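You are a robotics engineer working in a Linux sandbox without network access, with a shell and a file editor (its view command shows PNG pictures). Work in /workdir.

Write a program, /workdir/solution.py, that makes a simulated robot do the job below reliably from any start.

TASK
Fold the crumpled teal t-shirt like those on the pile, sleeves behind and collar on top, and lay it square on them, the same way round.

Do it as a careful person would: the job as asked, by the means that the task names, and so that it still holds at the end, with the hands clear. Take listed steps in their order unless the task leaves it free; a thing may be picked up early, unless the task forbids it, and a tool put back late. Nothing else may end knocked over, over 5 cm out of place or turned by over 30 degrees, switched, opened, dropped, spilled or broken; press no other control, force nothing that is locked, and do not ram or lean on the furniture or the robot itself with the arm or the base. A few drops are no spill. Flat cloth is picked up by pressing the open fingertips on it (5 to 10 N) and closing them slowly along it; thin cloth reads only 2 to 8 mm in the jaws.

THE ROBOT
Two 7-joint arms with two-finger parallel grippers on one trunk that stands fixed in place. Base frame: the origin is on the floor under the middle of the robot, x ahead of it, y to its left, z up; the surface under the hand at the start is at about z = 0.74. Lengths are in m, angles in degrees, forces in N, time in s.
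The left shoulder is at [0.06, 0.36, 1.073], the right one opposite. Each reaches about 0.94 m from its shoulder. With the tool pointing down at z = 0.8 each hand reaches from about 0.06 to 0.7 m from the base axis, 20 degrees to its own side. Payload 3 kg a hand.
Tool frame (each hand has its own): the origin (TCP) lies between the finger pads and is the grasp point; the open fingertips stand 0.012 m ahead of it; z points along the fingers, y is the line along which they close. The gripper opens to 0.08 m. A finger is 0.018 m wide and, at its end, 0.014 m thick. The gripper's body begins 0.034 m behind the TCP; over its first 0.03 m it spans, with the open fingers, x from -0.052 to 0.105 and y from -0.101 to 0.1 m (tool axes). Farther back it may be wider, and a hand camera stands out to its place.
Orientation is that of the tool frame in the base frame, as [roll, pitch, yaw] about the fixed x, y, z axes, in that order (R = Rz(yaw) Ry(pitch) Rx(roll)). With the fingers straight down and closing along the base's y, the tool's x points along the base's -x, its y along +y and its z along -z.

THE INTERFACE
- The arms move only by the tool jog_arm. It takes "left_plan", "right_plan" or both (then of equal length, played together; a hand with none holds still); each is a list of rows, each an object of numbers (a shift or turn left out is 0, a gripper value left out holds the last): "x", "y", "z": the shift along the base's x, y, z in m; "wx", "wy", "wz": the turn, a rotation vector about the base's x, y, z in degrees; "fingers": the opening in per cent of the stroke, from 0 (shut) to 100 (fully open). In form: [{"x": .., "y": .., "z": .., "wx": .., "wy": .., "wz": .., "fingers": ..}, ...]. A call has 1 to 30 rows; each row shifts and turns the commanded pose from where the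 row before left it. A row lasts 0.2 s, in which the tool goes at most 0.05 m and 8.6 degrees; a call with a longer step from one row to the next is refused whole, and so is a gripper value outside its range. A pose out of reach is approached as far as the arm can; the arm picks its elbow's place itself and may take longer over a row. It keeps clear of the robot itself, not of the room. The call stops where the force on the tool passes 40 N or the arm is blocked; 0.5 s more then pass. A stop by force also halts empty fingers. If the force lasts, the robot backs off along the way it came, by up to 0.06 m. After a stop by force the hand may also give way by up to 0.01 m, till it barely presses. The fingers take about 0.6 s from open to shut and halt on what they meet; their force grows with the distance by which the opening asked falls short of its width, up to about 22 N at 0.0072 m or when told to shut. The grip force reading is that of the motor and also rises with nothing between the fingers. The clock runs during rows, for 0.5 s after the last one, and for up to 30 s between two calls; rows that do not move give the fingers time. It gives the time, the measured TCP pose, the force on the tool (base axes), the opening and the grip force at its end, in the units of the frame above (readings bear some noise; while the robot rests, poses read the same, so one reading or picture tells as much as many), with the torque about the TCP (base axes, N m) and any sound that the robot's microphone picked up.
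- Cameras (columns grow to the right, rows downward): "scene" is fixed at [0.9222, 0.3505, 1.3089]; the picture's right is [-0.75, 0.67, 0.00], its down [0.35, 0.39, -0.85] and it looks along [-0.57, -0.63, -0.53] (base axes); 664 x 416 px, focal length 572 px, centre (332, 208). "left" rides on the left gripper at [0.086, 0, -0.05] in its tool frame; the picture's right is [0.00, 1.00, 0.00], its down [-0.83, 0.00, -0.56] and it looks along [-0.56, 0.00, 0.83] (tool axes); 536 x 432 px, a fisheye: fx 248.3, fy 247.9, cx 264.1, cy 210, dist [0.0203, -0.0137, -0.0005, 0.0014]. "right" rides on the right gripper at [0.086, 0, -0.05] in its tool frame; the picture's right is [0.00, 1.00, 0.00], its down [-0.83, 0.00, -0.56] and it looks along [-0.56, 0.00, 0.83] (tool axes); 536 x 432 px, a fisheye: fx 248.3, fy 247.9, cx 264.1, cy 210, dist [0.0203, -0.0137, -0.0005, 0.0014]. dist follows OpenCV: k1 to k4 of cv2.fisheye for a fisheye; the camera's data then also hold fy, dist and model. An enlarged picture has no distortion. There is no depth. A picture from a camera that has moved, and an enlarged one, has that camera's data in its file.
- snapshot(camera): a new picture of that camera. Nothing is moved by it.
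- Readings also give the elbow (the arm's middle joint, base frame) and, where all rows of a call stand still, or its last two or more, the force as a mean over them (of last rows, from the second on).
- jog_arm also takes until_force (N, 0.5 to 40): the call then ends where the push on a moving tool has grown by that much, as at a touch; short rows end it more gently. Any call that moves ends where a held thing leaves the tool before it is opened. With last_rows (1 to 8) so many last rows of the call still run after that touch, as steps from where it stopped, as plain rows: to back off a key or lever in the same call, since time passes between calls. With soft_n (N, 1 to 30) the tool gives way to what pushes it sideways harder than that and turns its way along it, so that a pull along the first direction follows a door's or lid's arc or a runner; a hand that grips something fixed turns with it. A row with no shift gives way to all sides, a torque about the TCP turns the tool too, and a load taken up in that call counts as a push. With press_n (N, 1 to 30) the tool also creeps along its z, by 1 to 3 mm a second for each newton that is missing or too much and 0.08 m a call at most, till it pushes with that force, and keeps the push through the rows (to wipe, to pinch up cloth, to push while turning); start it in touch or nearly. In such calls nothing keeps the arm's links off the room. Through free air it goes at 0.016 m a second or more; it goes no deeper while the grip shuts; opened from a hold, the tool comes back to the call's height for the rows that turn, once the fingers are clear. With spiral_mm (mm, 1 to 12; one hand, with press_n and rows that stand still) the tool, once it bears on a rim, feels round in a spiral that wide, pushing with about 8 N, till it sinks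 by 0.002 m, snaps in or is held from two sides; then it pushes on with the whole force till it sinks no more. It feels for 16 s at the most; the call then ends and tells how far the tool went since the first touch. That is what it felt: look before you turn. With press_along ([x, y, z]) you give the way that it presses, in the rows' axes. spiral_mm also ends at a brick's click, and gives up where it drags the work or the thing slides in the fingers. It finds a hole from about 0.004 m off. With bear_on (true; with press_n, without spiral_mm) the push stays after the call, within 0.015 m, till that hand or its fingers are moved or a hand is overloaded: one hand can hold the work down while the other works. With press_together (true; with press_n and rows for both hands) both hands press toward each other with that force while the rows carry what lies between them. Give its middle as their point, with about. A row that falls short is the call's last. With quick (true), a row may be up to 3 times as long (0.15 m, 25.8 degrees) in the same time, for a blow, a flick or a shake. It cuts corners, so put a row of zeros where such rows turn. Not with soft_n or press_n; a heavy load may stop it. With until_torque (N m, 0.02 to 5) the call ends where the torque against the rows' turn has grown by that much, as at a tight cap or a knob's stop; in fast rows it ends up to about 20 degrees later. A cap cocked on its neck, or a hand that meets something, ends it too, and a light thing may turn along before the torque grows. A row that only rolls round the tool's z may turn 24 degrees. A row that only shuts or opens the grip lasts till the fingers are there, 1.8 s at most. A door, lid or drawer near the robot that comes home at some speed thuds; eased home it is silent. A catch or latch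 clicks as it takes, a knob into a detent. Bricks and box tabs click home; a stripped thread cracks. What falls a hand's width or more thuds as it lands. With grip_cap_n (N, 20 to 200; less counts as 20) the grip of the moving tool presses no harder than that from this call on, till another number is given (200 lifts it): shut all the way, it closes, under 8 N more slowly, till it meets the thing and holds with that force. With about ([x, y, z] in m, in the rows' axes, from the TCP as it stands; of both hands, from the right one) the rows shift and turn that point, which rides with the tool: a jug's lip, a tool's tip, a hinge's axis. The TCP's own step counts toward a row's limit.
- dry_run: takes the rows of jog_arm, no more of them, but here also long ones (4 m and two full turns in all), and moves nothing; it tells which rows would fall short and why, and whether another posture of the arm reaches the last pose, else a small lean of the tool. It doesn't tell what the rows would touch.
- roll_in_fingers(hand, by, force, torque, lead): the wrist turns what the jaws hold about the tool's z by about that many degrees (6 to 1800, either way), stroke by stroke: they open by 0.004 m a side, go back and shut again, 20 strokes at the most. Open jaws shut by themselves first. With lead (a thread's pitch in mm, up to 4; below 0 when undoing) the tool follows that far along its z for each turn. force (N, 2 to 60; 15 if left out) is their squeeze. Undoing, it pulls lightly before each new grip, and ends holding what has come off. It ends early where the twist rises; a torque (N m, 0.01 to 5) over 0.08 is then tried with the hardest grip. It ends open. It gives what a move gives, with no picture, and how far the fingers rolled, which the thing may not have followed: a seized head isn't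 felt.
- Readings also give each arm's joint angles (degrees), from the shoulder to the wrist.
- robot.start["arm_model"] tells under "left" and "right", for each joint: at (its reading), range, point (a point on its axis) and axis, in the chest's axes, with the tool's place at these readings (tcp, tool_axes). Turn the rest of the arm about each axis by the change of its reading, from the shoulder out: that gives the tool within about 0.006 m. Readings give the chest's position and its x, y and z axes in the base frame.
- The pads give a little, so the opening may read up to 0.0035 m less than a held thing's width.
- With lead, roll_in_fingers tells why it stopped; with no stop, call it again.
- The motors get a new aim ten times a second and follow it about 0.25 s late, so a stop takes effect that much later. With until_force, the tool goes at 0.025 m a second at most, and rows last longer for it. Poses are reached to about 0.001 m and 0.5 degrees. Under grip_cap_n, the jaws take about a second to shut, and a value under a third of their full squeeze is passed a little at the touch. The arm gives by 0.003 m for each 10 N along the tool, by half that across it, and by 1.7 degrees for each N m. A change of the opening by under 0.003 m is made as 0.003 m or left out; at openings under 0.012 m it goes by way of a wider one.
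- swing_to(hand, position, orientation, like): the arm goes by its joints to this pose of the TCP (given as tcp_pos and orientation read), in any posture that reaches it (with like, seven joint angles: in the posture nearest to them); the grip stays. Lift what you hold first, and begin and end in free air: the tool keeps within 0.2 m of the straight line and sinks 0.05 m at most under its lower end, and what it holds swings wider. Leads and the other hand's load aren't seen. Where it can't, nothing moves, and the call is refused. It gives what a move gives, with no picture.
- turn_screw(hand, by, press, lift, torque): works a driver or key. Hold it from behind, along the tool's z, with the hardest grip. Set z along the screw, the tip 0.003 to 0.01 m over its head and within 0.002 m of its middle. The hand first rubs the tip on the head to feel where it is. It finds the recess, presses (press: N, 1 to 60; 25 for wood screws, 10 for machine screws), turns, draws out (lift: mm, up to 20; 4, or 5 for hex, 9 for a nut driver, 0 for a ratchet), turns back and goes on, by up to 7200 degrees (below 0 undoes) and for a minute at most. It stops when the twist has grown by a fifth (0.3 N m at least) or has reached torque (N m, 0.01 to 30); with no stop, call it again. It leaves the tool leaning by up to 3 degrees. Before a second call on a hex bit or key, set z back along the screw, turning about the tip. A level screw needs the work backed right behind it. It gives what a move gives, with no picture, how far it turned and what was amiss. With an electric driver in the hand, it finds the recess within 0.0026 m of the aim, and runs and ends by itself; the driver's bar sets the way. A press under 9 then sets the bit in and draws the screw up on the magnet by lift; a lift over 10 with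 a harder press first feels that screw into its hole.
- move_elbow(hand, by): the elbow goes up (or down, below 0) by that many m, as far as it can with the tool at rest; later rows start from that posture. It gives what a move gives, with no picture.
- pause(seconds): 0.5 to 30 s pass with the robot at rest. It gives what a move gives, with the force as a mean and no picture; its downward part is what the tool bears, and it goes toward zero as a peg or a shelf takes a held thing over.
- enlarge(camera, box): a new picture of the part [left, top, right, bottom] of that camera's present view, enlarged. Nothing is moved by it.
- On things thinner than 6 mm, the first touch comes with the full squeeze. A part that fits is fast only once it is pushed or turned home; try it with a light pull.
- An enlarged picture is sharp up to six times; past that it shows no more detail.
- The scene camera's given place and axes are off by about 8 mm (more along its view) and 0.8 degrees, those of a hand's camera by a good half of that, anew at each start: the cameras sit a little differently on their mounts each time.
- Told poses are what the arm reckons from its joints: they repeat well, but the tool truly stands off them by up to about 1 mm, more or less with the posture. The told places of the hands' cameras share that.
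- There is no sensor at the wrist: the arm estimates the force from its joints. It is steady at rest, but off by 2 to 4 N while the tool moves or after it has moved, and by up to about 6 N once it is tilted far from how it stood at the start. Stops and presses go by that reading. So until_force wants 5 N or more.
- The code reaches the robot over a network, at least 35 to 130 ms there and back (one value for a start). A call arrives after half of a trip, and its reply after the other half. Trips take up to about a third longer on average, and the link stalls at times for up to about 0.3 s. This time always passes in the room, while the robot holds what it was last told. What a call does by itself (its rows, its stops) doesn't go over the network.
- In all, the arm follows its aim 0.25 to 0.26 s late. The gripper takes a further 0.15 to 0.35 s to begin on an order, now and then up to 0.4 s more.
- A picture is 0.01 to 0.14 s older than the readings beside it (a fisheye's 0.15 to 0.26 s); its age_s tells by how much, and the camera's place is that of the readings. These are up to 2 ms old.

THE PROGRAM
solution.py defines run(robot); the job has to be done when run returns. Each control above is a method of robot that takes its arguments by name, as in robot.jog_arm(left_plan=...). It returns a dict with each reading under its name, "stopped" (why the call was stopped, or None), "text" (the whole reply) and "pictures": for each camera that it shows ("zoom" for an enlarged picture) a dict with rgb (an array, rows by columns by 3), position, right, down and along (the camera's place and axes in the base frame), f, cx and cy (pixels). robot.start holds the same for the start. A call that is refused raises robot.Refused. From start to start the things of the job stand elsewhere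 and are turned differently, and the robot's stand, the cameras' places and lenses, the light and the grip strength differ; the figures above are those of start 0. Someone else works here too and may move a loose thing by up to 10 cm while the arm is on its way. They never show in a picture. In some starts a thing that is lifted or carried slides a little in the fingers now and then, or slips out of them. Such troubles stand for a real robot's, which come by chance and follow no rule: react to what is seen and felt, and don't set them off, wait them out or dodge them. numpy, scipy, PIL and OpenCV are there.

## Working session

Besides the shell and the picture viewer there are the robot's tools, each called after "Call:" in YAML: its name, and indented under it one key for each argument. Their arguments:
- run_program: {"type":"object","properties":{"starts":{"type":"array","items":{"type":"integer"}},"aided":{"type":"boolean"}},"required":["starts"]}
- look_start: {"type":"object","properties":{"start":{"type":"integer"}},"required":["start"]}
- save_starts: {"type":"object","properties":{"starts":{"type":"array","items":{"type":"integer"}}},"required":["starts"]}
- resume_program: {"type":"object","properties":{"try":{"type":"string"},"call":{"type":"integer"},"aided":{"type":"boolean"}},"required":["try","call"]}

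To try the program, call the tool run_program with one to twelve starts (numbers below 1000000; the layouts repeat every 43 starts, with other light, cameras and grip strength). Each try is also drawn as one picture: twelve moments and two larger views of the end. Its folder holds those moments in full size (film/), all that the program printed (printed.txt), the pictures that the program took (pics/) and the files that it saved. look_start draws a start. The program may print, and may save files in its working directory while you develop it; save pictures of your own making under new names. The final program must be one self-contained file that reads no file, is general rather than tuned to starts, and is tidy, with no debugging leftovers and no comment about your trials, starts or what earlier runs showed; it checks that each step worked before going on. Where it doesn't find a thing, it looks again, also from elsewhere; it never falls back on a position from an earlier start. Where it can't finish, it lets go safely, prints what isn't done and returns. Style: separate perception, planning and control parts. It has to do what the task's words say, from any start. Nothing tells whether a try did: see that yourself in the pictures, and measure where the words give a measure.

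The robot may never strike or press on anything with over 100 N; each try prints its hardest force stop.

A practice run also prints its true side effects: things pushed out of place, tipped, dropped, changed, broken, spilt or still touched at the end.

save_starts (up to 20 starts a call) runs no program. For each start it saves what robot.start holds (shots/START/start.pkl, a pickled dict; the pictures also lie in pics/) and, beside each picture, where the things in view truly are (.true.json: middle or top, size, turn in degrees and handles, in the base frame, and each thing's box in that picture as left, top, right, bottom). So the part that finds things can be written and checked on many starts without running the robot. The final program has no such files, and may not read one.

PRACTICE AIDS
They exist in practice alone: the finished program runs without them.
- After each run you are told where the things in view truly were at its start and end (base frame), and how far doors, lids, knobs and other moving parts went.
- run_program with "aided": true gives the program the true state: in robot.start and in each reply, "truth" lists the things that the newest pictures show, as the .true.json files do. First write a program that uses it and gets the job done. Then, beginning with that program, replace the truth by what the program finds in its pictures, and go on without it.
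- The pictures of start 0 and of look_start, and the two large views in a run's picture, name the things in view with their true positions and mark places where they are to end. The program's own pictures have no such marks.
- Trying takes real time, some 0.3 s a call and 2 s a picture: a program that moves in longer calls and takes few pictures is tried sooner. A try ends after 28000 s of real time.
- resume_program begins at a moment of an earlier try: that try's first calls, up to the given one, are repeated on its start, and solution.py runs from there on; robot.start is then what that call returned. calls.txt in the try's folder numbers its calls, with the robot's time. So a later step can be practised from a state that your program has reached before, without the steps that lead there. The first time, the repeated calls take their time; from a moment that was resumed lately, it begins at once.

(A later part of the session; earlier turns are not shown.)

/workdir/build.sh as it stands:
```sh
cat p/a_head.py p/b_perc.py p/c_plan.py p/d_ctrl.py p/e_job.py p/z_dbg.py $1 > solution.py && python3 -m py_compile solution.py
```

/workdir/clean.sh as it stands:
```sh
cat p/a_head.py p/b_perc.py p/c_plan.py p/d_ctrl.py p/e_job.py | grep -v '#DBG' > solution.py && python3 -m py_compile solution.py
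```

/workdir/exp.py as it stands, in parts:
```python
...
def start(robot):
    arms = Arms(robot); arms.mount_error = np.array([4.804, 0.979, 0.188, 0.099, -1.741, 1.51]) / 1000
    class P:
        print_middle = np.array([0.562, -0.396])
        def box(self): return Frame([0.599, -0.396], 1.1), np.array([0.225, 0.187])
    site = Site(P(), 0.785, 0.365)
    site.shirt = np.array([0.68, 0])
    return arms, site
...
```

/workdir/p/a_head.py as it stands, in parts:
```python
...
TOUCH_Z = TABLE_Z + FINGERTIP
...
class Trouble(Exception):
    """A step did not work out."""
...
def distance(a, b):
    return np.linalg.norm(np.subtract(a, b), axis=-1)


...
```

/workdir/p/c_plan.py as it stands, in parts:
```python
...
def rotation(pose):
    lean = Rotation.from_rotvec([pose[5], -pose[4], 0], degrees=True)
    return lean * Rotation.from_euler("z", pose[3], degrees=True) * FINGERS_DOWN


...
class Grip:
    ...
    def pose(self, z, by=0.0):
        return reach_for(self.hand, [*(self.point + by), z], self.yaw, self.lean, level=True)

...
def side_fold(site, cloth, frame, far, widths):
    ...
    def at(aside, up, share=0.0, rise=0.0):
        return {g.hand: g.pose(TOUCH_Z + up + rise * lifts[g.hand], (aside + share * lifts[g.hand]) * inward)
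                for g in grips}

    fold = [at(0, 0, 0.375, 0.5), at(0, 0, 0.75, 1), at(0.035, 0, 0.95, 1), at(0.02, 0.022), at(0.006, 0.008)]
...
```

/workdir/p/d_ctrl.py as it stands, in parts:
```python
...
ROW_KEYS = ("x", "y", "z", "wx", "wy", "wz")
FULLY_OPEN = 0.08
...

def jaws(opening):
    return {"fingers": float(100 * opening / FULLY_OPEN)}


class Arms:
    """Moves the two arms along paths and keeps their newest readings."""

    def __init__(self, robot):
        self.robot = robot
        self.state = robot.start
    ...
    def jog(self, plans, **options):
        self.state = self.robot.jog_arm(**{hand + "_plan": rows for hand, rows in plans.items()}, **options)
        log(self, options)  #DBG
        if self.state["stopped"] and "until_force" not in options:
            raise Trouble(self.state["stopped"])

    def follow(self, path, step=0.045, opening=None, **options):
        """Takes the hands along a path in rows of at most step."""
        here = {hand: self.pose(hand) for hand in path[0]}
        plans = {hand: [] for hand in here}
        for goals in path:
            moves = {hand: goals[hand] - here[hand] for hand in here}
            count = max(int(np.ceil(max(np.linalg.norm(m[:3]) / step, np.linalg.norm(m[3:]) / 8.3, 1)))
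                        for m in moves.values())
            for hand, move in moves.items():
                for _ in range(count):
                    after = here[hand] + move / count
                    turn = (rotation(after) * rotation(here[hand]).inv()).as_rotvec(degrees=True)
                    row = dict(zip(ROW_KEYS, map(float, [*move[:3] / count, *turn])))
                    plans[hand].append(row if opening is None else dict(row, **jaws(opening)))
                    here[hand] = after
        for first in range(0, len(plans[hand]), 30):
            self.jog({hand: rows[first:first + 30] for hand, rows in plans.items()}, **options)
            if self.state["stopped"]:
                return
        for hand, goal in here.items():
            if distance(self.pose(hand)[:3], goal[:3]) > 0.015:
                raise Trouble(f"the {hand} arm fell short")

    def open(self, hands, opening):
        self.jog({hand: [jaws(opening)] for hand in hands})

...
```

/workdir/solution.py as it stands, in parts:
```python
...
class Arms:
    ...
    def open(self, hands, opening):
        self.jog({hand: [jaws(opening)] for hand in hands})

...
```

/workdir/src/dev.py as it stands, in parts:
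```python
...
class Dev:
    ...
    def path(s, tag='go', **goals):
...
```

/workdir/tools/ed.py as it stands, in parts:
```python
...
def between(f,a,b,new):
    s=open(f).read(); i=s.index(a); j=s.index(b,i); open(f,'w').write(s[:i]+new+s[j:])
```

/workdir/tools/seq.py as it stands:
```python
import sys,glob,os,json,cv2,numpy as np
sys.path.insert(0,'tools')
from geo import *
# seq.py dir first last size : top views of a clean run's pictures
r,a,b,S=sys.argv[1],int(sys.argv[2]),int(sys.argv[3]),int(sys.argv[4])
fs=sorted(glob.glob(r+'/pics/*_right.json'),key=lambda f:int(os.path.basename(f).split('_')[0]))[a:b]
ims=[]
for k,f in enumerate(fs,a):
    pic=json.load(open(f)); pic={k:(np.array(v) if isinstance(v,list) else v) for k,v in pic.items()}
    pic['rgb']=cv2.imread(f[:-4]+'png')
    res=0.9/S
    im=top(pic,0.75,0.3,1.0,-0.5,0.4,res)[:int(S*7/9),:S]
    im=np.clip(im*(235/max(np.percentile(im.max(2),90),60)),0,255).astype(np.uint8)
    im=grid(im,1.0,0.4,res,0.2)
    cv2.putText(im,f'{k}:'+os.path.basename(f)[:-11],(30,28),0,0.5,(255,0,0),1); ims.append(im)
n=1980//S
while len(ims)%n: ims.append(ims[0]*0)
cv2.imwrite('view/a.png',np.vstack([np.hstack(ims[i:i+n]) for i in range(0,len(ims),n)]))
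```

View /workdir/view/a.png

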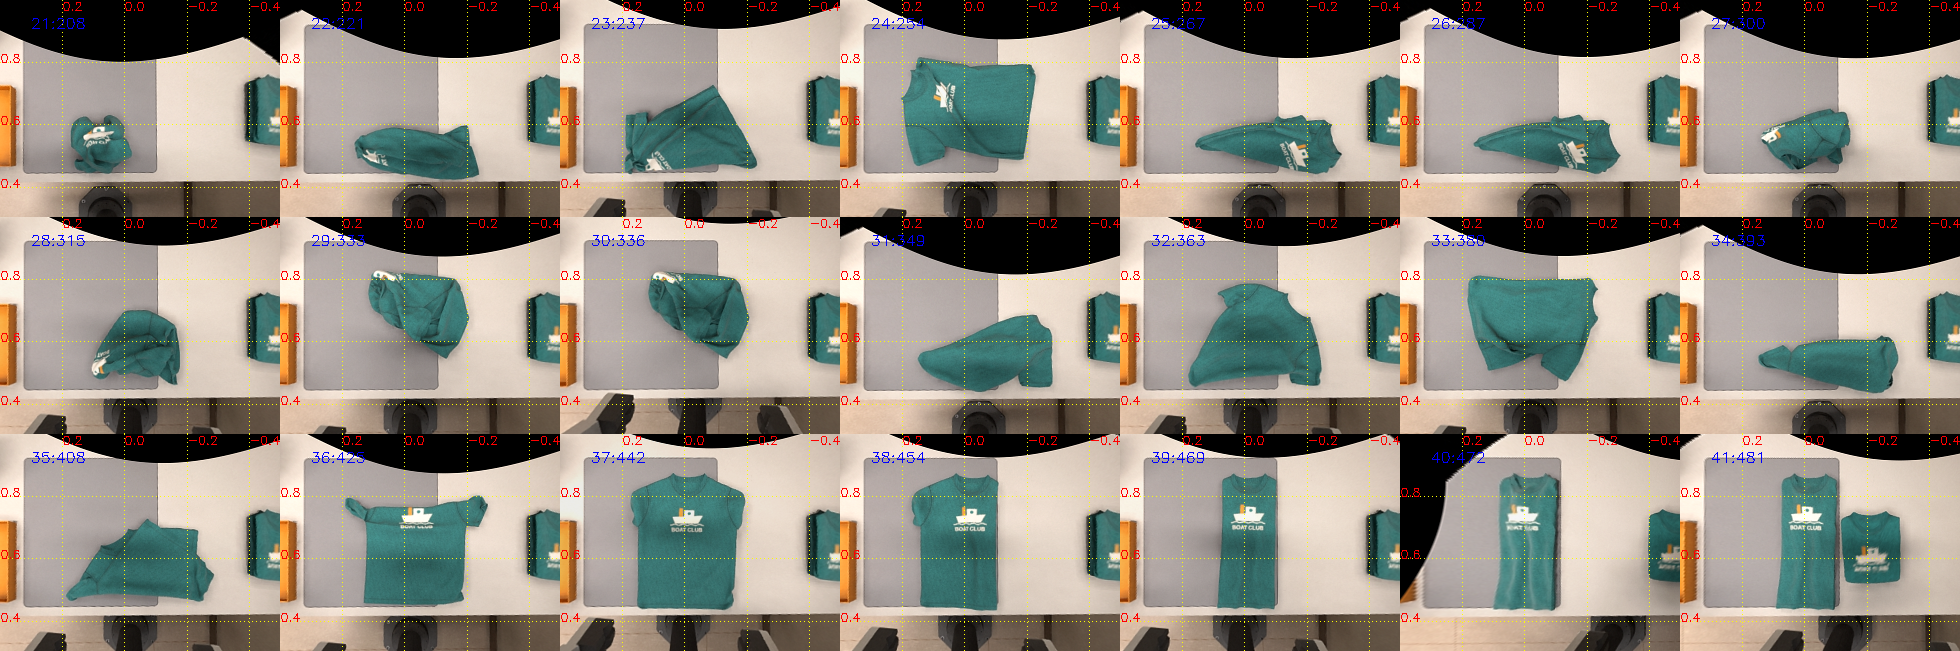

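Call:
run_program:
  starts: [227,228,229,230,231,232,233,234,235,236,237,238]
  aided: false

```text
start 227: the program ran to its end; ended at 364 s after 148 calls; force stops 0; side effects: none; picture: runs/078_start227/film.png
truly, at the start (base frame, m): teal t-shirt middle [0.489, -0.149, 0.766], its own corners (two of the hem, then the upper outer ends) [[0.401, -0.222, 0.742], [0.454, -0.057, 0.747], [0.495, -0.107, 0.741], [0.467, -0.19, 0.741]], the middle of its top edge [0.529, -0.09, 0.751], 22% lying open; folded teal t-shirt middle [0.5, -0.447, 0.771], turned -89.0 degrees; folded teal t-shirt middle [0.51, -0.443, 0.75], turned -91.0 degrees
truly, at the end (base frame, m): teal t-shirt middle [0.491, -0.444, 0.796], its own corners (two of the hem, then the upper outer ends) [[0.559, -0.413, 0.792], [0.557, -0.501, 0.786], [0.536, -0.483, 0.795], [0.541, -0.42, 0.787]], the middle of its top edge [0.611, -0.451, 0.783], 27% lying open; folded teal t-shirt middle [0.499, -0.444, 0.771], turned -92.0 degrees; folded teal t-shirt middle [0.507, -0.449, 0.75], turned -93.0 degrees
The shirt lies folded on the pile.

start 228: the program ran to its end; ended at 395 s after 164 calls; force stops 0; side effects: none; picture: runs/078_start228/film.png
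truly, at the start (base frame, m): teal t-shirt middle [0.732, -0.153, 0.766], its own corners (two of the hem, then the upper outer ends) [[0.666, -0.246, 0.742], [0.676, -0.072, 0.747], [0.728, -0.11, 0.741], [0.721, -0.197, 0.741]], the middle of its top edge [0.756, -0.086, 0.751], 22% lying open; folded teal t-shirt middle [0.7, -0.447, 0.771], turned -89.0 degrees; folded teal t-shirt middle [0.71, -0.443, 0.75], turned -91.0 degrees
truly, at the end (base frame, m): teal t-shirt middle [0.686, -0.438, 0.795], its own corners (two of the hem, then the upper outer ends) [[0.769, -0.376, 0.783], [0.733, -0.478, 0.799], [0.715, -0.447, 0.789], [0.749, -0.406, 0.786]], the middle of its top edge [0.801, -0.441, 0.783], 27% lying open
The shirt lies folded on the pile.

start 229: the program ran to its end; ended at 390 s after 156 calls; force stops 0; side effects: none; picture: runs/078_start229/film.png
truly, at the start (base frame, m): teal t-shirt middle [0.652, -0.163, 0.766], its own corners (two of the hem, then the upper outer ends) [[0.588, -0.259, 0.742], [0.593, -0.084, 0.747], [0.646, -0.122, 0.741], [0.643, -0.209, 0.741]], the middle of its top edge [0.674, -0.096, 0.751], 22% lying open; folded teal t-shirt middle [0.65, -0.447, 0.771], turned -89.0 degrees; folded teal t-shirt middle [0.66, -0.443, 0.75], turned -91.0 degrees
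truly, at the end (base frame, m): teal t-shirt middle [0.634, -0.44, 0.796], its own corners (two of the hem, then the upper outer ends) [[0.714, -0.402, 0.786], [0.705, -0.477, 0.785], [0.695, -0.442, 0.783], [0.677, -0.401, 0.794]], the middle of its top edge [0.752, -0.445, 0.783], 28% lying open
The shirt lies folded on the pile.

start 230: the program ran to its end; ended at 360 s after 148 calls; force stops 0; side effects: none; picture: runs/078_start230/film.png
truly, at the start (base frame, m): teal t-shirt middle [0.59, -0.148, 0.766], its own corners (two of the hem, then the upper outer ends) [[0.565, -0.26, 0.742], [0.506, -0.095, 0.747], [0.57, -0.111, 0.741], [0.597, -0.193, 0.741]], the middle of its top edge [0.586, -0.077, 0.751], 22% lying open; folded teal t-shirt middle [0.6, -0.447, 0.771], turned -89.0 degrees; folded teal t-shirt middle [0.61, -0.443, 0.75], turned -91.0 degrees
truly, at the end (base frame, m): teal t-shirt middle [0.595, -0.442, 0.794], its own corners (two of the hem, then the upper outer ends) [[0.679, -0.388, 0.792], [0.659, -0.521, 0.786], [0.642, -0.455, 0.789], [0.631, -0.422, 0.787]], the middle of its top edge [0.715, -0.441, 0.782], 29% lying open; folded teal t-shirt middle [0.598, -0.445, 0.771], turned -92.0 degrees
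The shirt lies folded on the pile.

start 231: the program ran to its end; ended at 359 s after 148 calls; force stops 0; side effects: none; picture: runs/078_start231/film.png
truly, at the start (base frame, m): teal t-shirt middle [0.725, -0.099, 0.766], its own corners (two of the hem, then the upper outer ends) [[0.666, -0.197, 0.742], [0.66, -0.023, 0.747], [0.716, -0.057, 0.741], [0.718, -0.144, 0.741]], the middle of its top edge [0.742, -0.03, 0.751], 22% lying open; folded teal t-shirt middle [0.65, -0.397, 0.771], turned -89.0 degrees; folded teal t-shirt middle [0.66, -0.393, 0.75], turned -91.0 degrees
truly, at the end (base frame, m): teal t-shirt middle [0.636, -0.386, 0.797], its own corners (two of the hem, then the upper outer ends) [[0.73, -0.349, 0.79], [0.709, -0.41, 0.788], [0.664, -0.397, 0.798], [0.693, -0.359, 0.793]], the middle of its top edge [0.751, -0.4, 0.783], 27% lying open; folded teal t-shirt middle [0.647, -0.392, 0.771], turned -92.0 degrees
The shirt lies folded on the pile.

start 232: the program ran to its end; ended at 370 s after 148 calls; force stops 0; side effects: none; picture: runs/078_start232/film.png
truly, at the start (base frame, m): teal t-shirt middle [0.733, -0.164, 0.766], its own corners (two of the hem, then the upper outer ends) [[0.686, -0.269, 0.742], [0.661, -0.097, 0.747], [0.719, -0.124, 0.741], [0.731, -0.21, 0.741]], the middle of its top edge [0.742, -0.094, 0.751], 22% lying open; folded teal t-shirt middle [0.65, -0.447, 0.771], turned -89.0 degrees; folded teal t-shirt middle [0.66, -0.443, 0.75], turned -91.0 degrees
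truly, at the end (base frame, m): teal t-shirt middle [0.635, -0.438, 0.796], its own corners (two of the hem, then the upper outer ends) [[0.715, -0.417, 0.787], [0.702, -0.475, 0.794], [0.675, -0.452, 0.797], [0.682, -0.421, 0.79]], the middle of its top edge [0.756, -0.442, 0.783], 27% lying open
The shirt lies folded on the pile.

start 233: the program ran to its end; ended at 396 s after 161 calls; force stops 0; side effects: none; picture: runs/078_start233/film.png
truly, at the start (base frame, m): teal t-shirt middle [0.656, -0.128, 0.766], its own corners (two of the hem, then the upper outer ends) [[0.61, -0.233, 0.742], [0.584, -0.061, 0.747], [0.643, -0.088, 0.741], [0.655, -0.174, 0.741]], the middle of its top edge [0.666, -0.058, 0.751], 22% lying open; folded teal t-shirt middle [0.65, -0.447, 0.771], turned -89.0 degrees; folded teal t-shirt middle [0.66, -0.443, 0.75], turned -91.0 degrees
truly, at the end (base frame, m): teal t-shirt middle [0.634, -0.443, 0.797], its own corners (two of the hem, then the upper outer ends) [[0.712, -0.378, 0.783], [0.69, -0.475, 0.791], [0.682, -0.458, 0.796], [0.683, -0.428, 0.793]], the middle of its top edge [0.751, -0.451, 0.783], 27% lying open
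Spreading the shirt anew: stopped in row 3 (left hand): the held thing left the tool; the commanded pose is now the measured one.
The shirt lies folded on the pile.

start 234: the program ran to its end; ended at 380 s after 148 calls; force stops 0; side effects: none; picture: runs/078_start234/film.png
truly, at the start (base frame, m): teal t-shirt middle [0.628, -0.308, 0.766], its own corners (two of the hem, then the upper outer ends) [[0.56, -0.4, 0.742], [0.571, -0.227, 0.747], [0.623, -0.266, 0.741], [0.616, -0.352, 0.741]], the middle of its top edge [0.652, -0.241, 0.751], 22% lying open; folded teal t-shirt middle [0.65, -0.597, 0.771], turned -89.0 degrees; folded teal t-shirt middle [0.66, -0.593, 0.75], turned -91.0 degrees
truly, at the end (base frame, m): teal t-shirt middle [0.64, -0.591, 0.798], its own corners (two of the hem, then the upper outer ends) [[0.701, -0.537, 0.783], [0.69, -0.644, 0.783], [0.696, -0.616, 0.785], [0.678, -0.576, 0.789]], the middle of its top edge [0.76, -0.593, 0.783], 27% lying open; shaft oiler middle [0.505, 0.588, 0.781], turned -97.0 degrees; grease pot middle [0.573, 0.588, 0.763], turned -83.0 degrees
The shirt lies folded on the pile.

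start 235: the program ran to its end; ended at 369 s after 148 calls; force stops 0; side effects: none; picture: runs/078_start235/film.png
truly, at the start (base frame, m): teal t-shirt middle [0.626, -0.167, 0.766], its own corners (two of the hem, then the upper outer ends) [[0.591, -0.276, 0.742], [0.548, -0.107, 0.747], [0.609, -0.129, 0.741], [0.629, -0.213, 0.741]], the middle of its top edge [0.629, -0.096, 0.751], 22% lying open; folded teal t-shirt middle [0.6, -0.497, 0.771], turned -89.0 degrees; folded teal t-shirt middle [0.61, -0.493, 0.75], turned -91.0 degrees
truly, at the end (base frame, m): teal t-shirt middle [0.593, -0.488, 0.796], its own corners (two of the hem, then the upper outer ends) [[0.663, -0.45, 0.793], [0.649, -0.529, 0.783], [0.66, -0.531, 0.789], [0.639, -0.461, 0.789]], the middle of its top edge [0.708, -0.488, 0.783], 28% lying open; shaft oiler middle [0.455, 0.688, 0.781], turned -97.0 degrees
The shirt lies folded on the pile.

start 236: the program ran to its end; ended at 392 s after 156 calls; force stops 0; side effects: none; picture: runs/078_start236/film.png
truly, at the start (base frame, m): teal t-shirt middle [0.555, -0.22, 0.766], its own corners (two of the hem, then the upper outer ends) [[0.489, -0.313, 0.742], [0.498, -0.139, 0.747], [0.551, -0.178, 0.741], [0.545, -0.264, 0.741]], the middle of its top edge [0.579, -0.153, 0.751], 22% lying open; folded teal t-shirt middle [0.5, -0.497, 0.771], turned -89.0 degrees; folded teal t-shirt middle [0.51, -0.493, 0.75], turned -91.0 degrees
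truly, at the end (base frame, m): teal t-shirt middle [0.485, -0.492, 0.797], its own corners (two of the hem, then the upper outer ends) [[0.559, -0.441, 0.794], [0.52, -0.53, 0.785], [0.531, -0.506, 0.787], [0.545, -0.463, 0.788]], the middle of its top edge [0.608, -0.491, 0.783], 27% lying open; folded teal t-shirt middle [0.499, -0.494, 0.771], turned -92.0 degrees; shaft oiler middle [0.355, 0.688, 0.781], turned -97.0 degrees; folded teal t-shirt middle [0.507, -0.498, 0.75], turned -93.0 degrees; grease pot middle [0.423, 0.688, 0.763], turned -83.0 degrees; cell tester middle [0.491, 0.688, 0.772], turned -76.0 degrees
The shirt lies folded on the pile.

start 237: the program ran to its end; ended at 390 s after 152 calls; force stops 0; side effects: none; picture: runs/078_start237/film.png
truly, at the start (base frame, m): teal t-shirt middle [0.482, -0.086, 0.766], its own corners (two of the hem, then the upper outer ends) [[0.403, -0.169, 0.742], [0.438, 0.002, 0.747], [0.484, -0.044, 0.741], [0.465, -0.129, 0.741]], the middle of its top edge [0.516, -0.024, 0.751], 22% lying open; folded teal t-shirt middle [0.5, -0.397, 0.771], turned -89.0 degrees; folded teal t-shirt middle [0.51, -0.393, 0.75], turned -91.0 degrees
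truly, at the end (base frame, m): teal t-shirt middle [0.486, -0.388, 0.797], its own corners (two of the hem, then the upper outer ends) [[0.575, -0.347, 0.787], [0.534, -0.423, 0.783], [0.529, -0.392, 0.786], [0.546, -0.354, 0.797]], the middle of its top edge [0.601, -0.399, 0.783], 26% lying open; folded teal t-shirt middle [0.497, -0.393, 0.771], turned -92.0 degrees; folded teal t-shirt middle [0.505, -0.398, 0.75], turned -93.0 degrees
The shirt lies folded on the pile.

start 238: the program ran to its end; ended at 746 s after 305 calls; force stops 0; side effects: none; picture: runs/078_start238/film.png
truly, at the start (base frame, m): teal t-shirt middle [0.739, -0.07, 0.766], its own corners (two of the hem, then the upper outer ends) [[0.716, -0.183, 0.742], [0.654, -0.02, 0.747], [0.718, -0.034, 0.741], [0.747, -0.116, 0.741]], the middle of its top edge [0.733, 0.001, 0.751], 22% lying open; folded teal t-shirt middle [0.7, -0.397, 0.771], turned -89.0 degrees; folded teal t-shirt middle [0.71, -0.393, 0.75], turned -91.0 degrees
truly, at the end (base frame, m): teal t-shirt middle [0.687, -0.396, 0.796], its own corners (two of the hem, then the upper outer ends) [[0.78, -0.348, 0.783], [0.762, -0.429, 0.786], [0.738, -0.412, 0.785], [0.743, -0.371, 0.797]], the middle of its top edge [0.796, -0.404, 0.783], 28% lying open
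This go failed: the left arm fell short.
Spreading the shirt anew: stopped in row 5 (left hand): the held thing left the tool; the commanded pose is now the measured one.
The shirt lies folded on the pile.
```

```bash
cd /workdir && cp solution.py sol_078.py && COLS=6 python3 tools/fin2.py 78 320 | cut -c1-80; python3 - <<'EOF'
L=[l.split() for l in open('/workdir/runs/078_start238/calls.txt')]
s=[int(l[0]) for l in L if l[-1]=='snapshot']
print([(k+1,s[k],s[k+1]-s[k]) for k in range(len(s)-1)])
EOF
```

```text
078_start227 19 size [0.236 0.187] yaw -4.6 bulge 0.008 | The shirt lies folded 
078_start228 21 size [0.226 0.192] yaw 0.0 bulge 0.008 | The shirt lies folded o
078_start229 20 size [0.234 0.192] yaw 0.0 bulge 0.008 | The shirt lies folded o
078_start230 19 size [0.224 0.195] yaw -2.9 bulge 0.008 | The shirt lies folded 
078_start231 19 size [0.224 0.184] yaw 0.0 bulge 0.002 | The shirt lies folded o
078_start232 19 size [0.234 0.184] yaw 0.0 bulge 0.002 | The shirt lies folded o
078_start233 20 size [0.224 0.189] yaw -3.6 bulge 0.011 | Spreading the shirt an
078_start234 19 size [0.232 0.188] yaw 0.0 bulge 0.004 | The shirt lies folded o
078_start235 19 size [0.226 0.186] yaw 0.0 bulge 0.002 | The shirt lies folded o
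078_start236 20 size [0.231 0.182] yaw -1.2 bulge 0.005 | The shirt lies folded 
078_start237 19 size [0.231 0.184] yaw -2.2 bulge 0.005 | The shirt lies folded 
078_start238 31 size [0.23  0.201] yaw -2.2 bulge 0.005 | This go failed: the le
[(1, 4, 3), (2, 7, 3), (3, 10, 3), (4, 13, 3), (5, 16, 3), (6, 19, 12), (7, 31, 14), (8, 45, 17), (9, 62, 16), (10, 78, 12), (11, 90, 15), (12, 105, 12), (13, 117, 14), (14, 131, 16), (15, 147, 12), (16, 159, 14), (17, 173, 16), (18, 189, 14), (19, 203, 16), (20, 219, 12), (21, 231, 14), (22, 245, 3), (23, 248, 8), (24, 256, 8), (25, 264, 3), (26, 267, 16), (27, 283, 8), (28, 291, 8), (29, 299, 3)]
```

View /workdir/view/a.png

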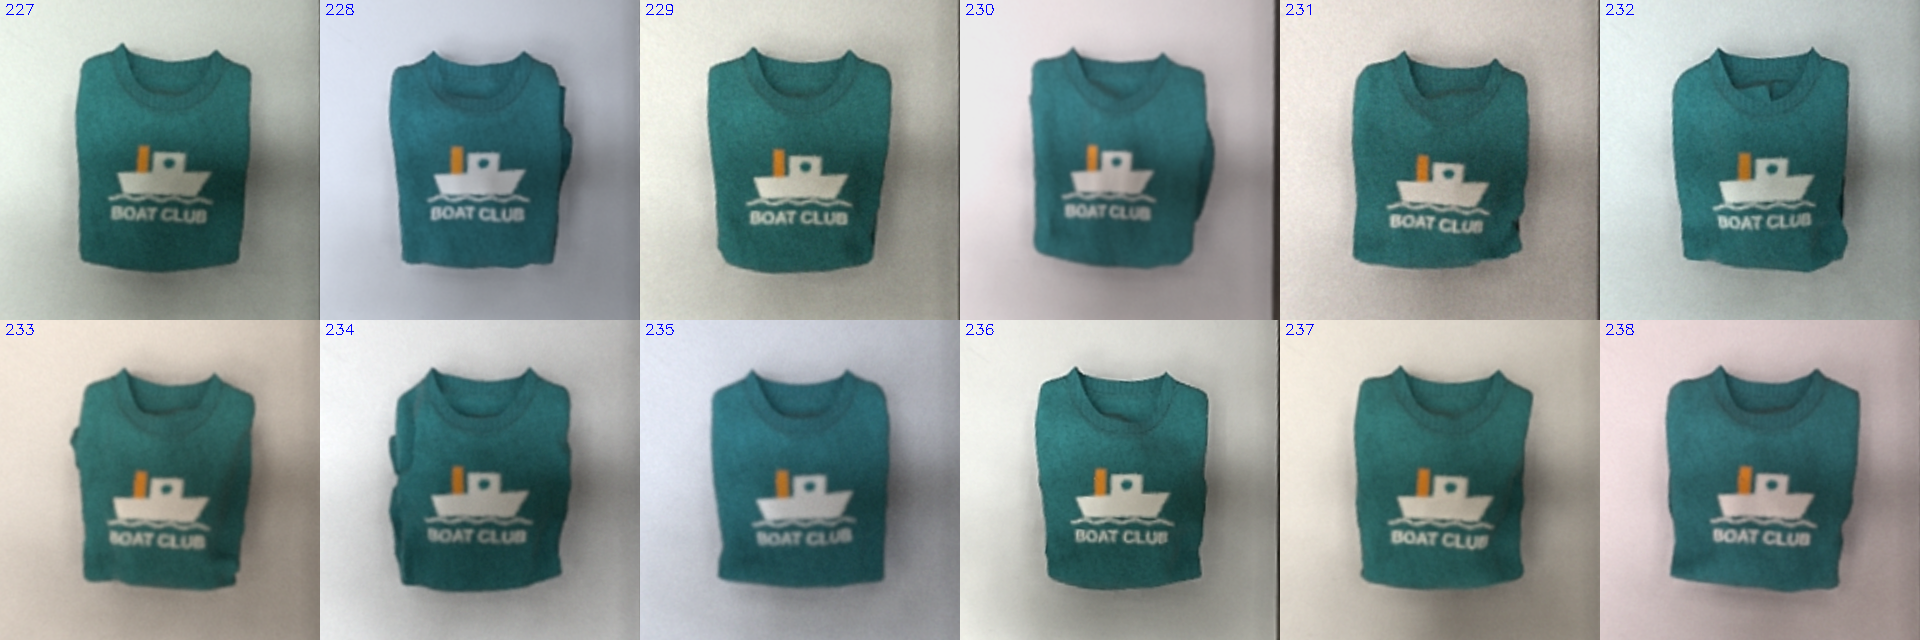

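```bash
cd /workdir && sed -n 89,106p runs/078_start238/calls.txt | tr '\n' ';'; python3 tools/seq.py runs/078_start238 10 13 600; cat > exp_n.py <<'EOF'
def main(robot):
    print(robot.start['text'][:1800])
EOF
sh build.sh exp_n.py
```

```text
89 205.2 s jog_arm;90 205.2 s snapshot;91 208.2 s swing_to;92 212.2 s swing_to;93 215.4 s swing_to;94 217.2 s jog_arm;95 219.1 s jog_arm;96 225.5 s jog_arm;97 228.2 s jog_arm;98 229.1 s jog_arm;99 230.4 s jog_arm;100 231.4 s jog_arm;101 234.2 s swing_to;102 238.3 s swing_to;103 241.1 s swing_to;104 242.7 s jog_arm;105 242.7 s snapshot;106 244.6 s swing_to;
```

View /workdir/view/a.png

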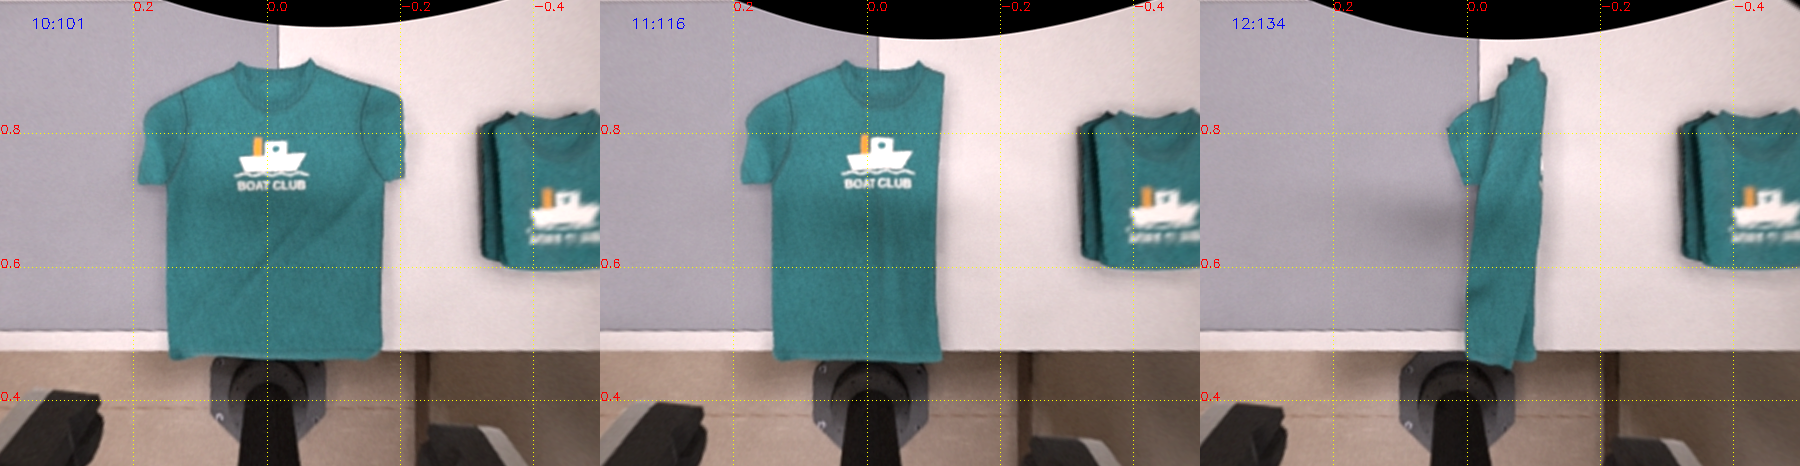

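Call:
resume_program:
  try: "078_start238"
  call: 97
  aided: true

```text
start 238: the program ran to its end; ended at 228 s after 0 calls; force stops 0; side effects: ts tee is still touched; picture: runs/079_start238/film.png
truly, at the start (base frame, m): teal t-shirt middle [0.739, -0.07, 0.766], its own corners (two of the hem, then the upper outer ends) [[0.716, -0.183, 0.742], [0.654, -0.02, 0.747], [0.718, -0.034, 0.741], [0.747, -0.116, 0.741]], the middle of its top edge [0.733, 0.001, 0.751], 22% lying open; folded teal t-shirt middle [0.7, -0.397, 0.771], turned -89.0 degrees; folded teal t-shirt middle [0.71, -0.393, 0.75], turned -91.0 degrees
truly, at the end (base frame, m): teal t-shirt middle [0.686, -0.045, 0.771], its own corners (two of the hem, then the upper outer ends) [[0.465, -0.011, 0.774], [0.464, -0.046, 0.741], [0.813, -0.037, 0.741], [0.803, 0.024, 0.748]], the middle of its top edge [0.885, -0.062, 0.782], 28% lying open; folded teal t-shirt middle [0.71, -0.393, 0.75], turned -91.0 degrees; folded teal t-shirt middle [0.7, -0.397, 0.771], turned -89.0 degrees
time: 228.2
left_tcp_pos: [0.8595, -0.0688, 0.8727]
left_orientation: [-179.6, -45.2, -0.2]
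left_wrist_force: [-0.6, -1.5, -1.3]
left_wrist_torque: [-0.13, 0.22, 0.11]
left_grip_width: 0.0043
left_finger_force: 6.5
left_joint angles: [25.7, 82.6, 16.0, 27.3, -56.4, 38.1, -122.2]
left_elbow: [0.342, 0.199, 1.035]
left hand out of reach, approached as far as the arm can: row 10 (row 10: the arm would meet the other arm; short by 0.013 m and 3.0 degrees)
right_tcp_pos: [0.4755, -0.0351, 0.8321]
right_orientation: [-179.7, -0.3, 179.3]
right_wrist_force: [2.3, -1.6, -1.5]
right_wrist_torque: [0.02, 0.26, -0.05]
right_grip_width: 0.0017
right_finger_force: 23.4
right_joint angles: [5.2, 24.2, 30.8, 130.6, -24.2, 31.0, 55.7]
right_elbow: [0.2501, -0.3, 1.332]
left joints allow a turn about the tool's z of: [80.0, -30.0]
right joints allow a turn about the tool's z of: [10.0, -60.0]
chest position: [-0.0, 0.0, 1.073]
chest axes: [[1.0, -0.0001, 0.0], [0.0001, 1.0, 0.0], [0.0, 0.0, 1.0]]
```

```bash
cd /workdir && python3 - <<'EOF'
import sys; sys.path.insert(0,'tools'); from ed import *
d='p/d_ctrl.py'
between(d,'    def follow(','    def open(','''    def follow(self, path, step=0.045, opening=None, **options):
        """Takes the hands along a path in rows of at most step."""
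        stops = [{hand: self.pose(hand) for hand in path[0]}]
        for goals in path:
            here = stops[-1]
            moves = {hand: goals[hand] - here[hand] for hand in here}
            count = max(int(np.ceil(max(np.linalg.norm(m[:3]) / step, np.linalg.norm(m[3:]) / 8.3, 1)))
                        for m in moves.values())
            stops += [{hand: here[hand] + moves[hand] * (k + 1) / count for hand in here} for k in range(count)]
        for first in range(0, len(stops) - 1, 30):
            leg = stops[first:first + 31]
            self.jog({hand: [row(a[hand], b[hand], opening) for a, b in zip(leg, leg[1:])] for hand in leg[0]},
                     **options)
            if self.state["stopped"]:
                return
            for hand, goal in leg[-1].items():
                if distance(self.pose(hand)[:3], goal[:3]) > 0.015:
                    raise Trouble(f"the {hand} arm fell short")

''')
sub(d,'''def jaws(opening):
    return {"fingers": float(100 * opening / FULLY_OPEN)}
''','''def jaws(opening):
    """The part of a row that sets the opening; None leaves it as it is."""
    return {} if opening is None else {"fingers": float(100 * opening / FULLY_OPEN)}


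def row(before, after, opening):
    turn = (rotation(after) * rotation(before).inv()).as_rotvec(degrees=True)
    return dict(zip(ROW_KEYS, map(float, [*(after - before)[:3], *turn])), **jaws(opening))
''')
sub('p/c_plan.py','''        return {g.hand: g.pose(TOUCH_Z + up + rise * lifts[g.hand], (aside + share * lifts[g.hand]) * inward)
                for g in grips}
''','''        poses = {g.hand: g.pose(TOUCH_Z + up + rise * lifts[g.hand], (aside + share * lifts[g.hand]) * inward)
                 for g in grips}
        poses[near][4:] += 15 * rise * frame.up  # this takes the near wrist out of the far arm's way
        return poses
''')
EOF
sh clean.sh; python3 tools/lint.py; cat > exp_n.py <<'EOF'
TRIES, SPREADING_STEPS = 1, 2
EOF
sh build.sh exp_n.py
```

```text
unused def run
undefined set()
```

Call:
resume_program:
  try: "078_start238"
  call: 78
  aided: true

```text
start 238: the program ran to its end; ended at 419 s after 107 calls; force stops 0; side effects: none; picture: runs/080_start238/film.png
truly, at the start (base frame, m): teal t-shirt middle [0.739, -0.07, 0.766], its own corners (two of the hem, then the upper outer ends) [[0.716, -0.183, 0.742], [0.654, -0.02, 0.747], [0.718, -0.034, 0.741], [0.747, -0.116, 0.741]], the middle of its top edge [0.733, 0.001, 0.751], 22% lying open; folded teal t-shirt middle [0.7, -0.397, 0.771], turned -89.0 degrees; folded teal t-shirt middle [0.71, -0.393, 0.75], turned -91.0 degrees
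truly, at the end (base frame, m): teal t-shirt middle [0.681, -0.39, 0.795], its own corners (two of the hem, then the upper outer ends) [[0.782, -0.298, 0.772], [0.747, -0.406, 0.789], [0.716, -0.405, 0.8], [0.717, -0.383, 0.789]], the middle of its top edge [0.798, -0.401, 0.783], 28% lying open
The shirt lies folded on the pile.
```

```bash
cd /workdir && sh clean.sh; d=$(ls -d runs/* | tail -1); echo $d; cat $d/notes.txt | cut -c1-260; grep -o "leant.*\|out of reach.*" $d/log.txt | cut -c1-250
```

```text
runs/080_start238
[5] cal 4 [-1.217, 4.578, 12.189, -9.269, -6.559, 4.576] 0.785 0.103 pile [0.698, -0.396] 1.146 [0.223, 0.184, 0.002, -0.038] edges [0.463, 0.463, 0.421, 0.463, 0.463, 0.421]
[7]   flat (True, np.True_, np.True_, np.True_, np.True_) [[0.051, 0.422], [-0.051, 0.426]] [0.005, 0.274] [0.31, 0.312, 0.312, 0.314] 0.2 -0.186 [0.464, -0.006] -0.424
[7]   pinch {'right': ([0.865, -0.097, 0.758, 179.435, 19.901, -0.004], 0.0041), 'left': ([0.478, -0.099, 0.755, -0.7, 0.4, -0.005], 0.0029)}
[8]   own [[0.153, -0.005], [-0.029, -0.004], [-0.027, 0.352], [0.171, 0.303]]
[8] sides [[-0.083, -0.08, -0.08, -0.085, -0.091], [0.153, 0.154, 0.154, 0.199, 0.182]]
[8]   pinch {'left': ([0.864, 0.072, 0.757, -180.265, 24.299, -0.394], 0.0043), 'right': ([0.478, 0.081, 0.755, -0.4, 0.201, 0.199], 0.0038)}
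[9]   own [[0.044, -0.011], [-0.028, -0.001], [-0.026, 0.352], [0.052, 0.345]]
[9] sides [[-0.079, -0.08, -0.082, -0.085, -0.089], [0.095, 0.092, 0.088, 0.085, 0.09]]
[9] strip [[-0.091, -0.085, -0.086, -0.085, -0.085, -0.086, -0.086, -0.089], [0.087, 0.087, 0.086, 0.084, 0.083, 0.082, 0.086, 0.089]] [0.004, 0.291]
[10]   push 0.179 0.18 None [0.9, -1.7, -1.6]
[11] pushed [0.0, 1.0] 0.179 [0.697, -0.214] 1.193 True
[11]   push 0.052 0.052 None [1.8, -1.1, -1.7]
[12] pushed [-1.0, -0.0] 0.052 [0.638, -0.211] 0.0 True
[13]   pinch {'left': ([0.668, 0.041, 0.759, -91.526, -0.175, -20.903], 0.0072), 'right': ([0.666, -0.062, 0.758, 88.389, 0.371, 6.092], 0.0081)}
[14]   truth [[0.08, -0.104], [-0.082, -0.108], [-0.097, 0.09], [0.097, 0.091]] own [[0.101, 0.081], [-0.008, 0.054], [-0.009, 0.023], [0.013, 0.023]] neck [-0.001, 0.104] 0.817 est [0.001, -0.001]
[14] stacked [-0.095, 0.103, -0.116, 0.112] [0.001, 0.008] 0.842
[14]   out [0.011, 0.004] 0.012
[14]   push 0.06 0.06 None [1.5, -0.6, -1.1]
[15] pushed [1.0, 0.0] 0.06 [0.694, -0.21] -1.123 True
[15]   push 0.186 0.185 None [0.7, -0.1, -0.3]
[16] pushed [-0.0, -1.0] 0.186 [0.692, -0.393] -3.366 True
[17]   truth [[-0.084, -0.106], [-0.097, 0.092], [0.096, 0.093], [0.079, -0.102]] own [[0.101, 0.085], [-0.009, 0.056], [-0.01, 0.025], [0.012, 0.024]] neck [-0.001, 0.106] 0.817 est [0.001, -0.0]
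[17] stacked [-0.095, 0.103, -0.116, 0.114] [0.001, 0.006] 0.841
```

```bash
cd /workdir && for r in runs/071*; do grep " own \[" $r/notes.txt | grep -v truth | sed -n 2p | cut -c1-90; done; cp solution.py sol_081.py; grep -c DBG solution.py
```

```text
[12]   own [[0.041, -0.0], [-0.048, 0.025], [-0.016, 0.341], [0.037, 0.341]]
[12]   own [[0.029, 0.003], [-0.052, 0.006], [-0.017, 0.34], [0.035, 0.349]]
[12]   own [[0.041, -0.001], [-0.047, 0.031], [-0.015, 0.352], [0.041, 0.358]]
[12]   own [[0.036, -0.003], [-0.026, 0.003], [-0.008, 0.353], [0.042, 0.348]]
[12]   own [[0.065, -0.015], [-0.045, 0.013], [-0.03, 0.336], [0.039, 0.336]]
[12]   own [[0.055, 0.011], [-0.028, 0.035], [-0.002, 0.363], [0.053, 0.355]]
[20]   own [[0.06, 0.003], [-0.04, -0.006], [-0.029, 0.336], [0.044, 0.328]]
[12]   own [[0.052, 0.014], [-0.035, 0.017], [-0.012, 0.353], [0.057, 0.35]]
[12]   own [[0.043, -0.01], [-0.031, -0.001], [-0.028, 0.344], [0.042, 0.349]]
[12]   own [[0.085, 0.03], [-0.016, 0.015], [-0.004, 0.351], [0.043, 0.362]]
[12]   own [[0.046, 0.001], [-0.036, 0.009], [0.01, 0.346], [0.063, 0.356]]
[12]   own [[0.04, -0.004], [-0.018, 0.009], [0.002, 0.35], [0.065, 0.35]]
0
```

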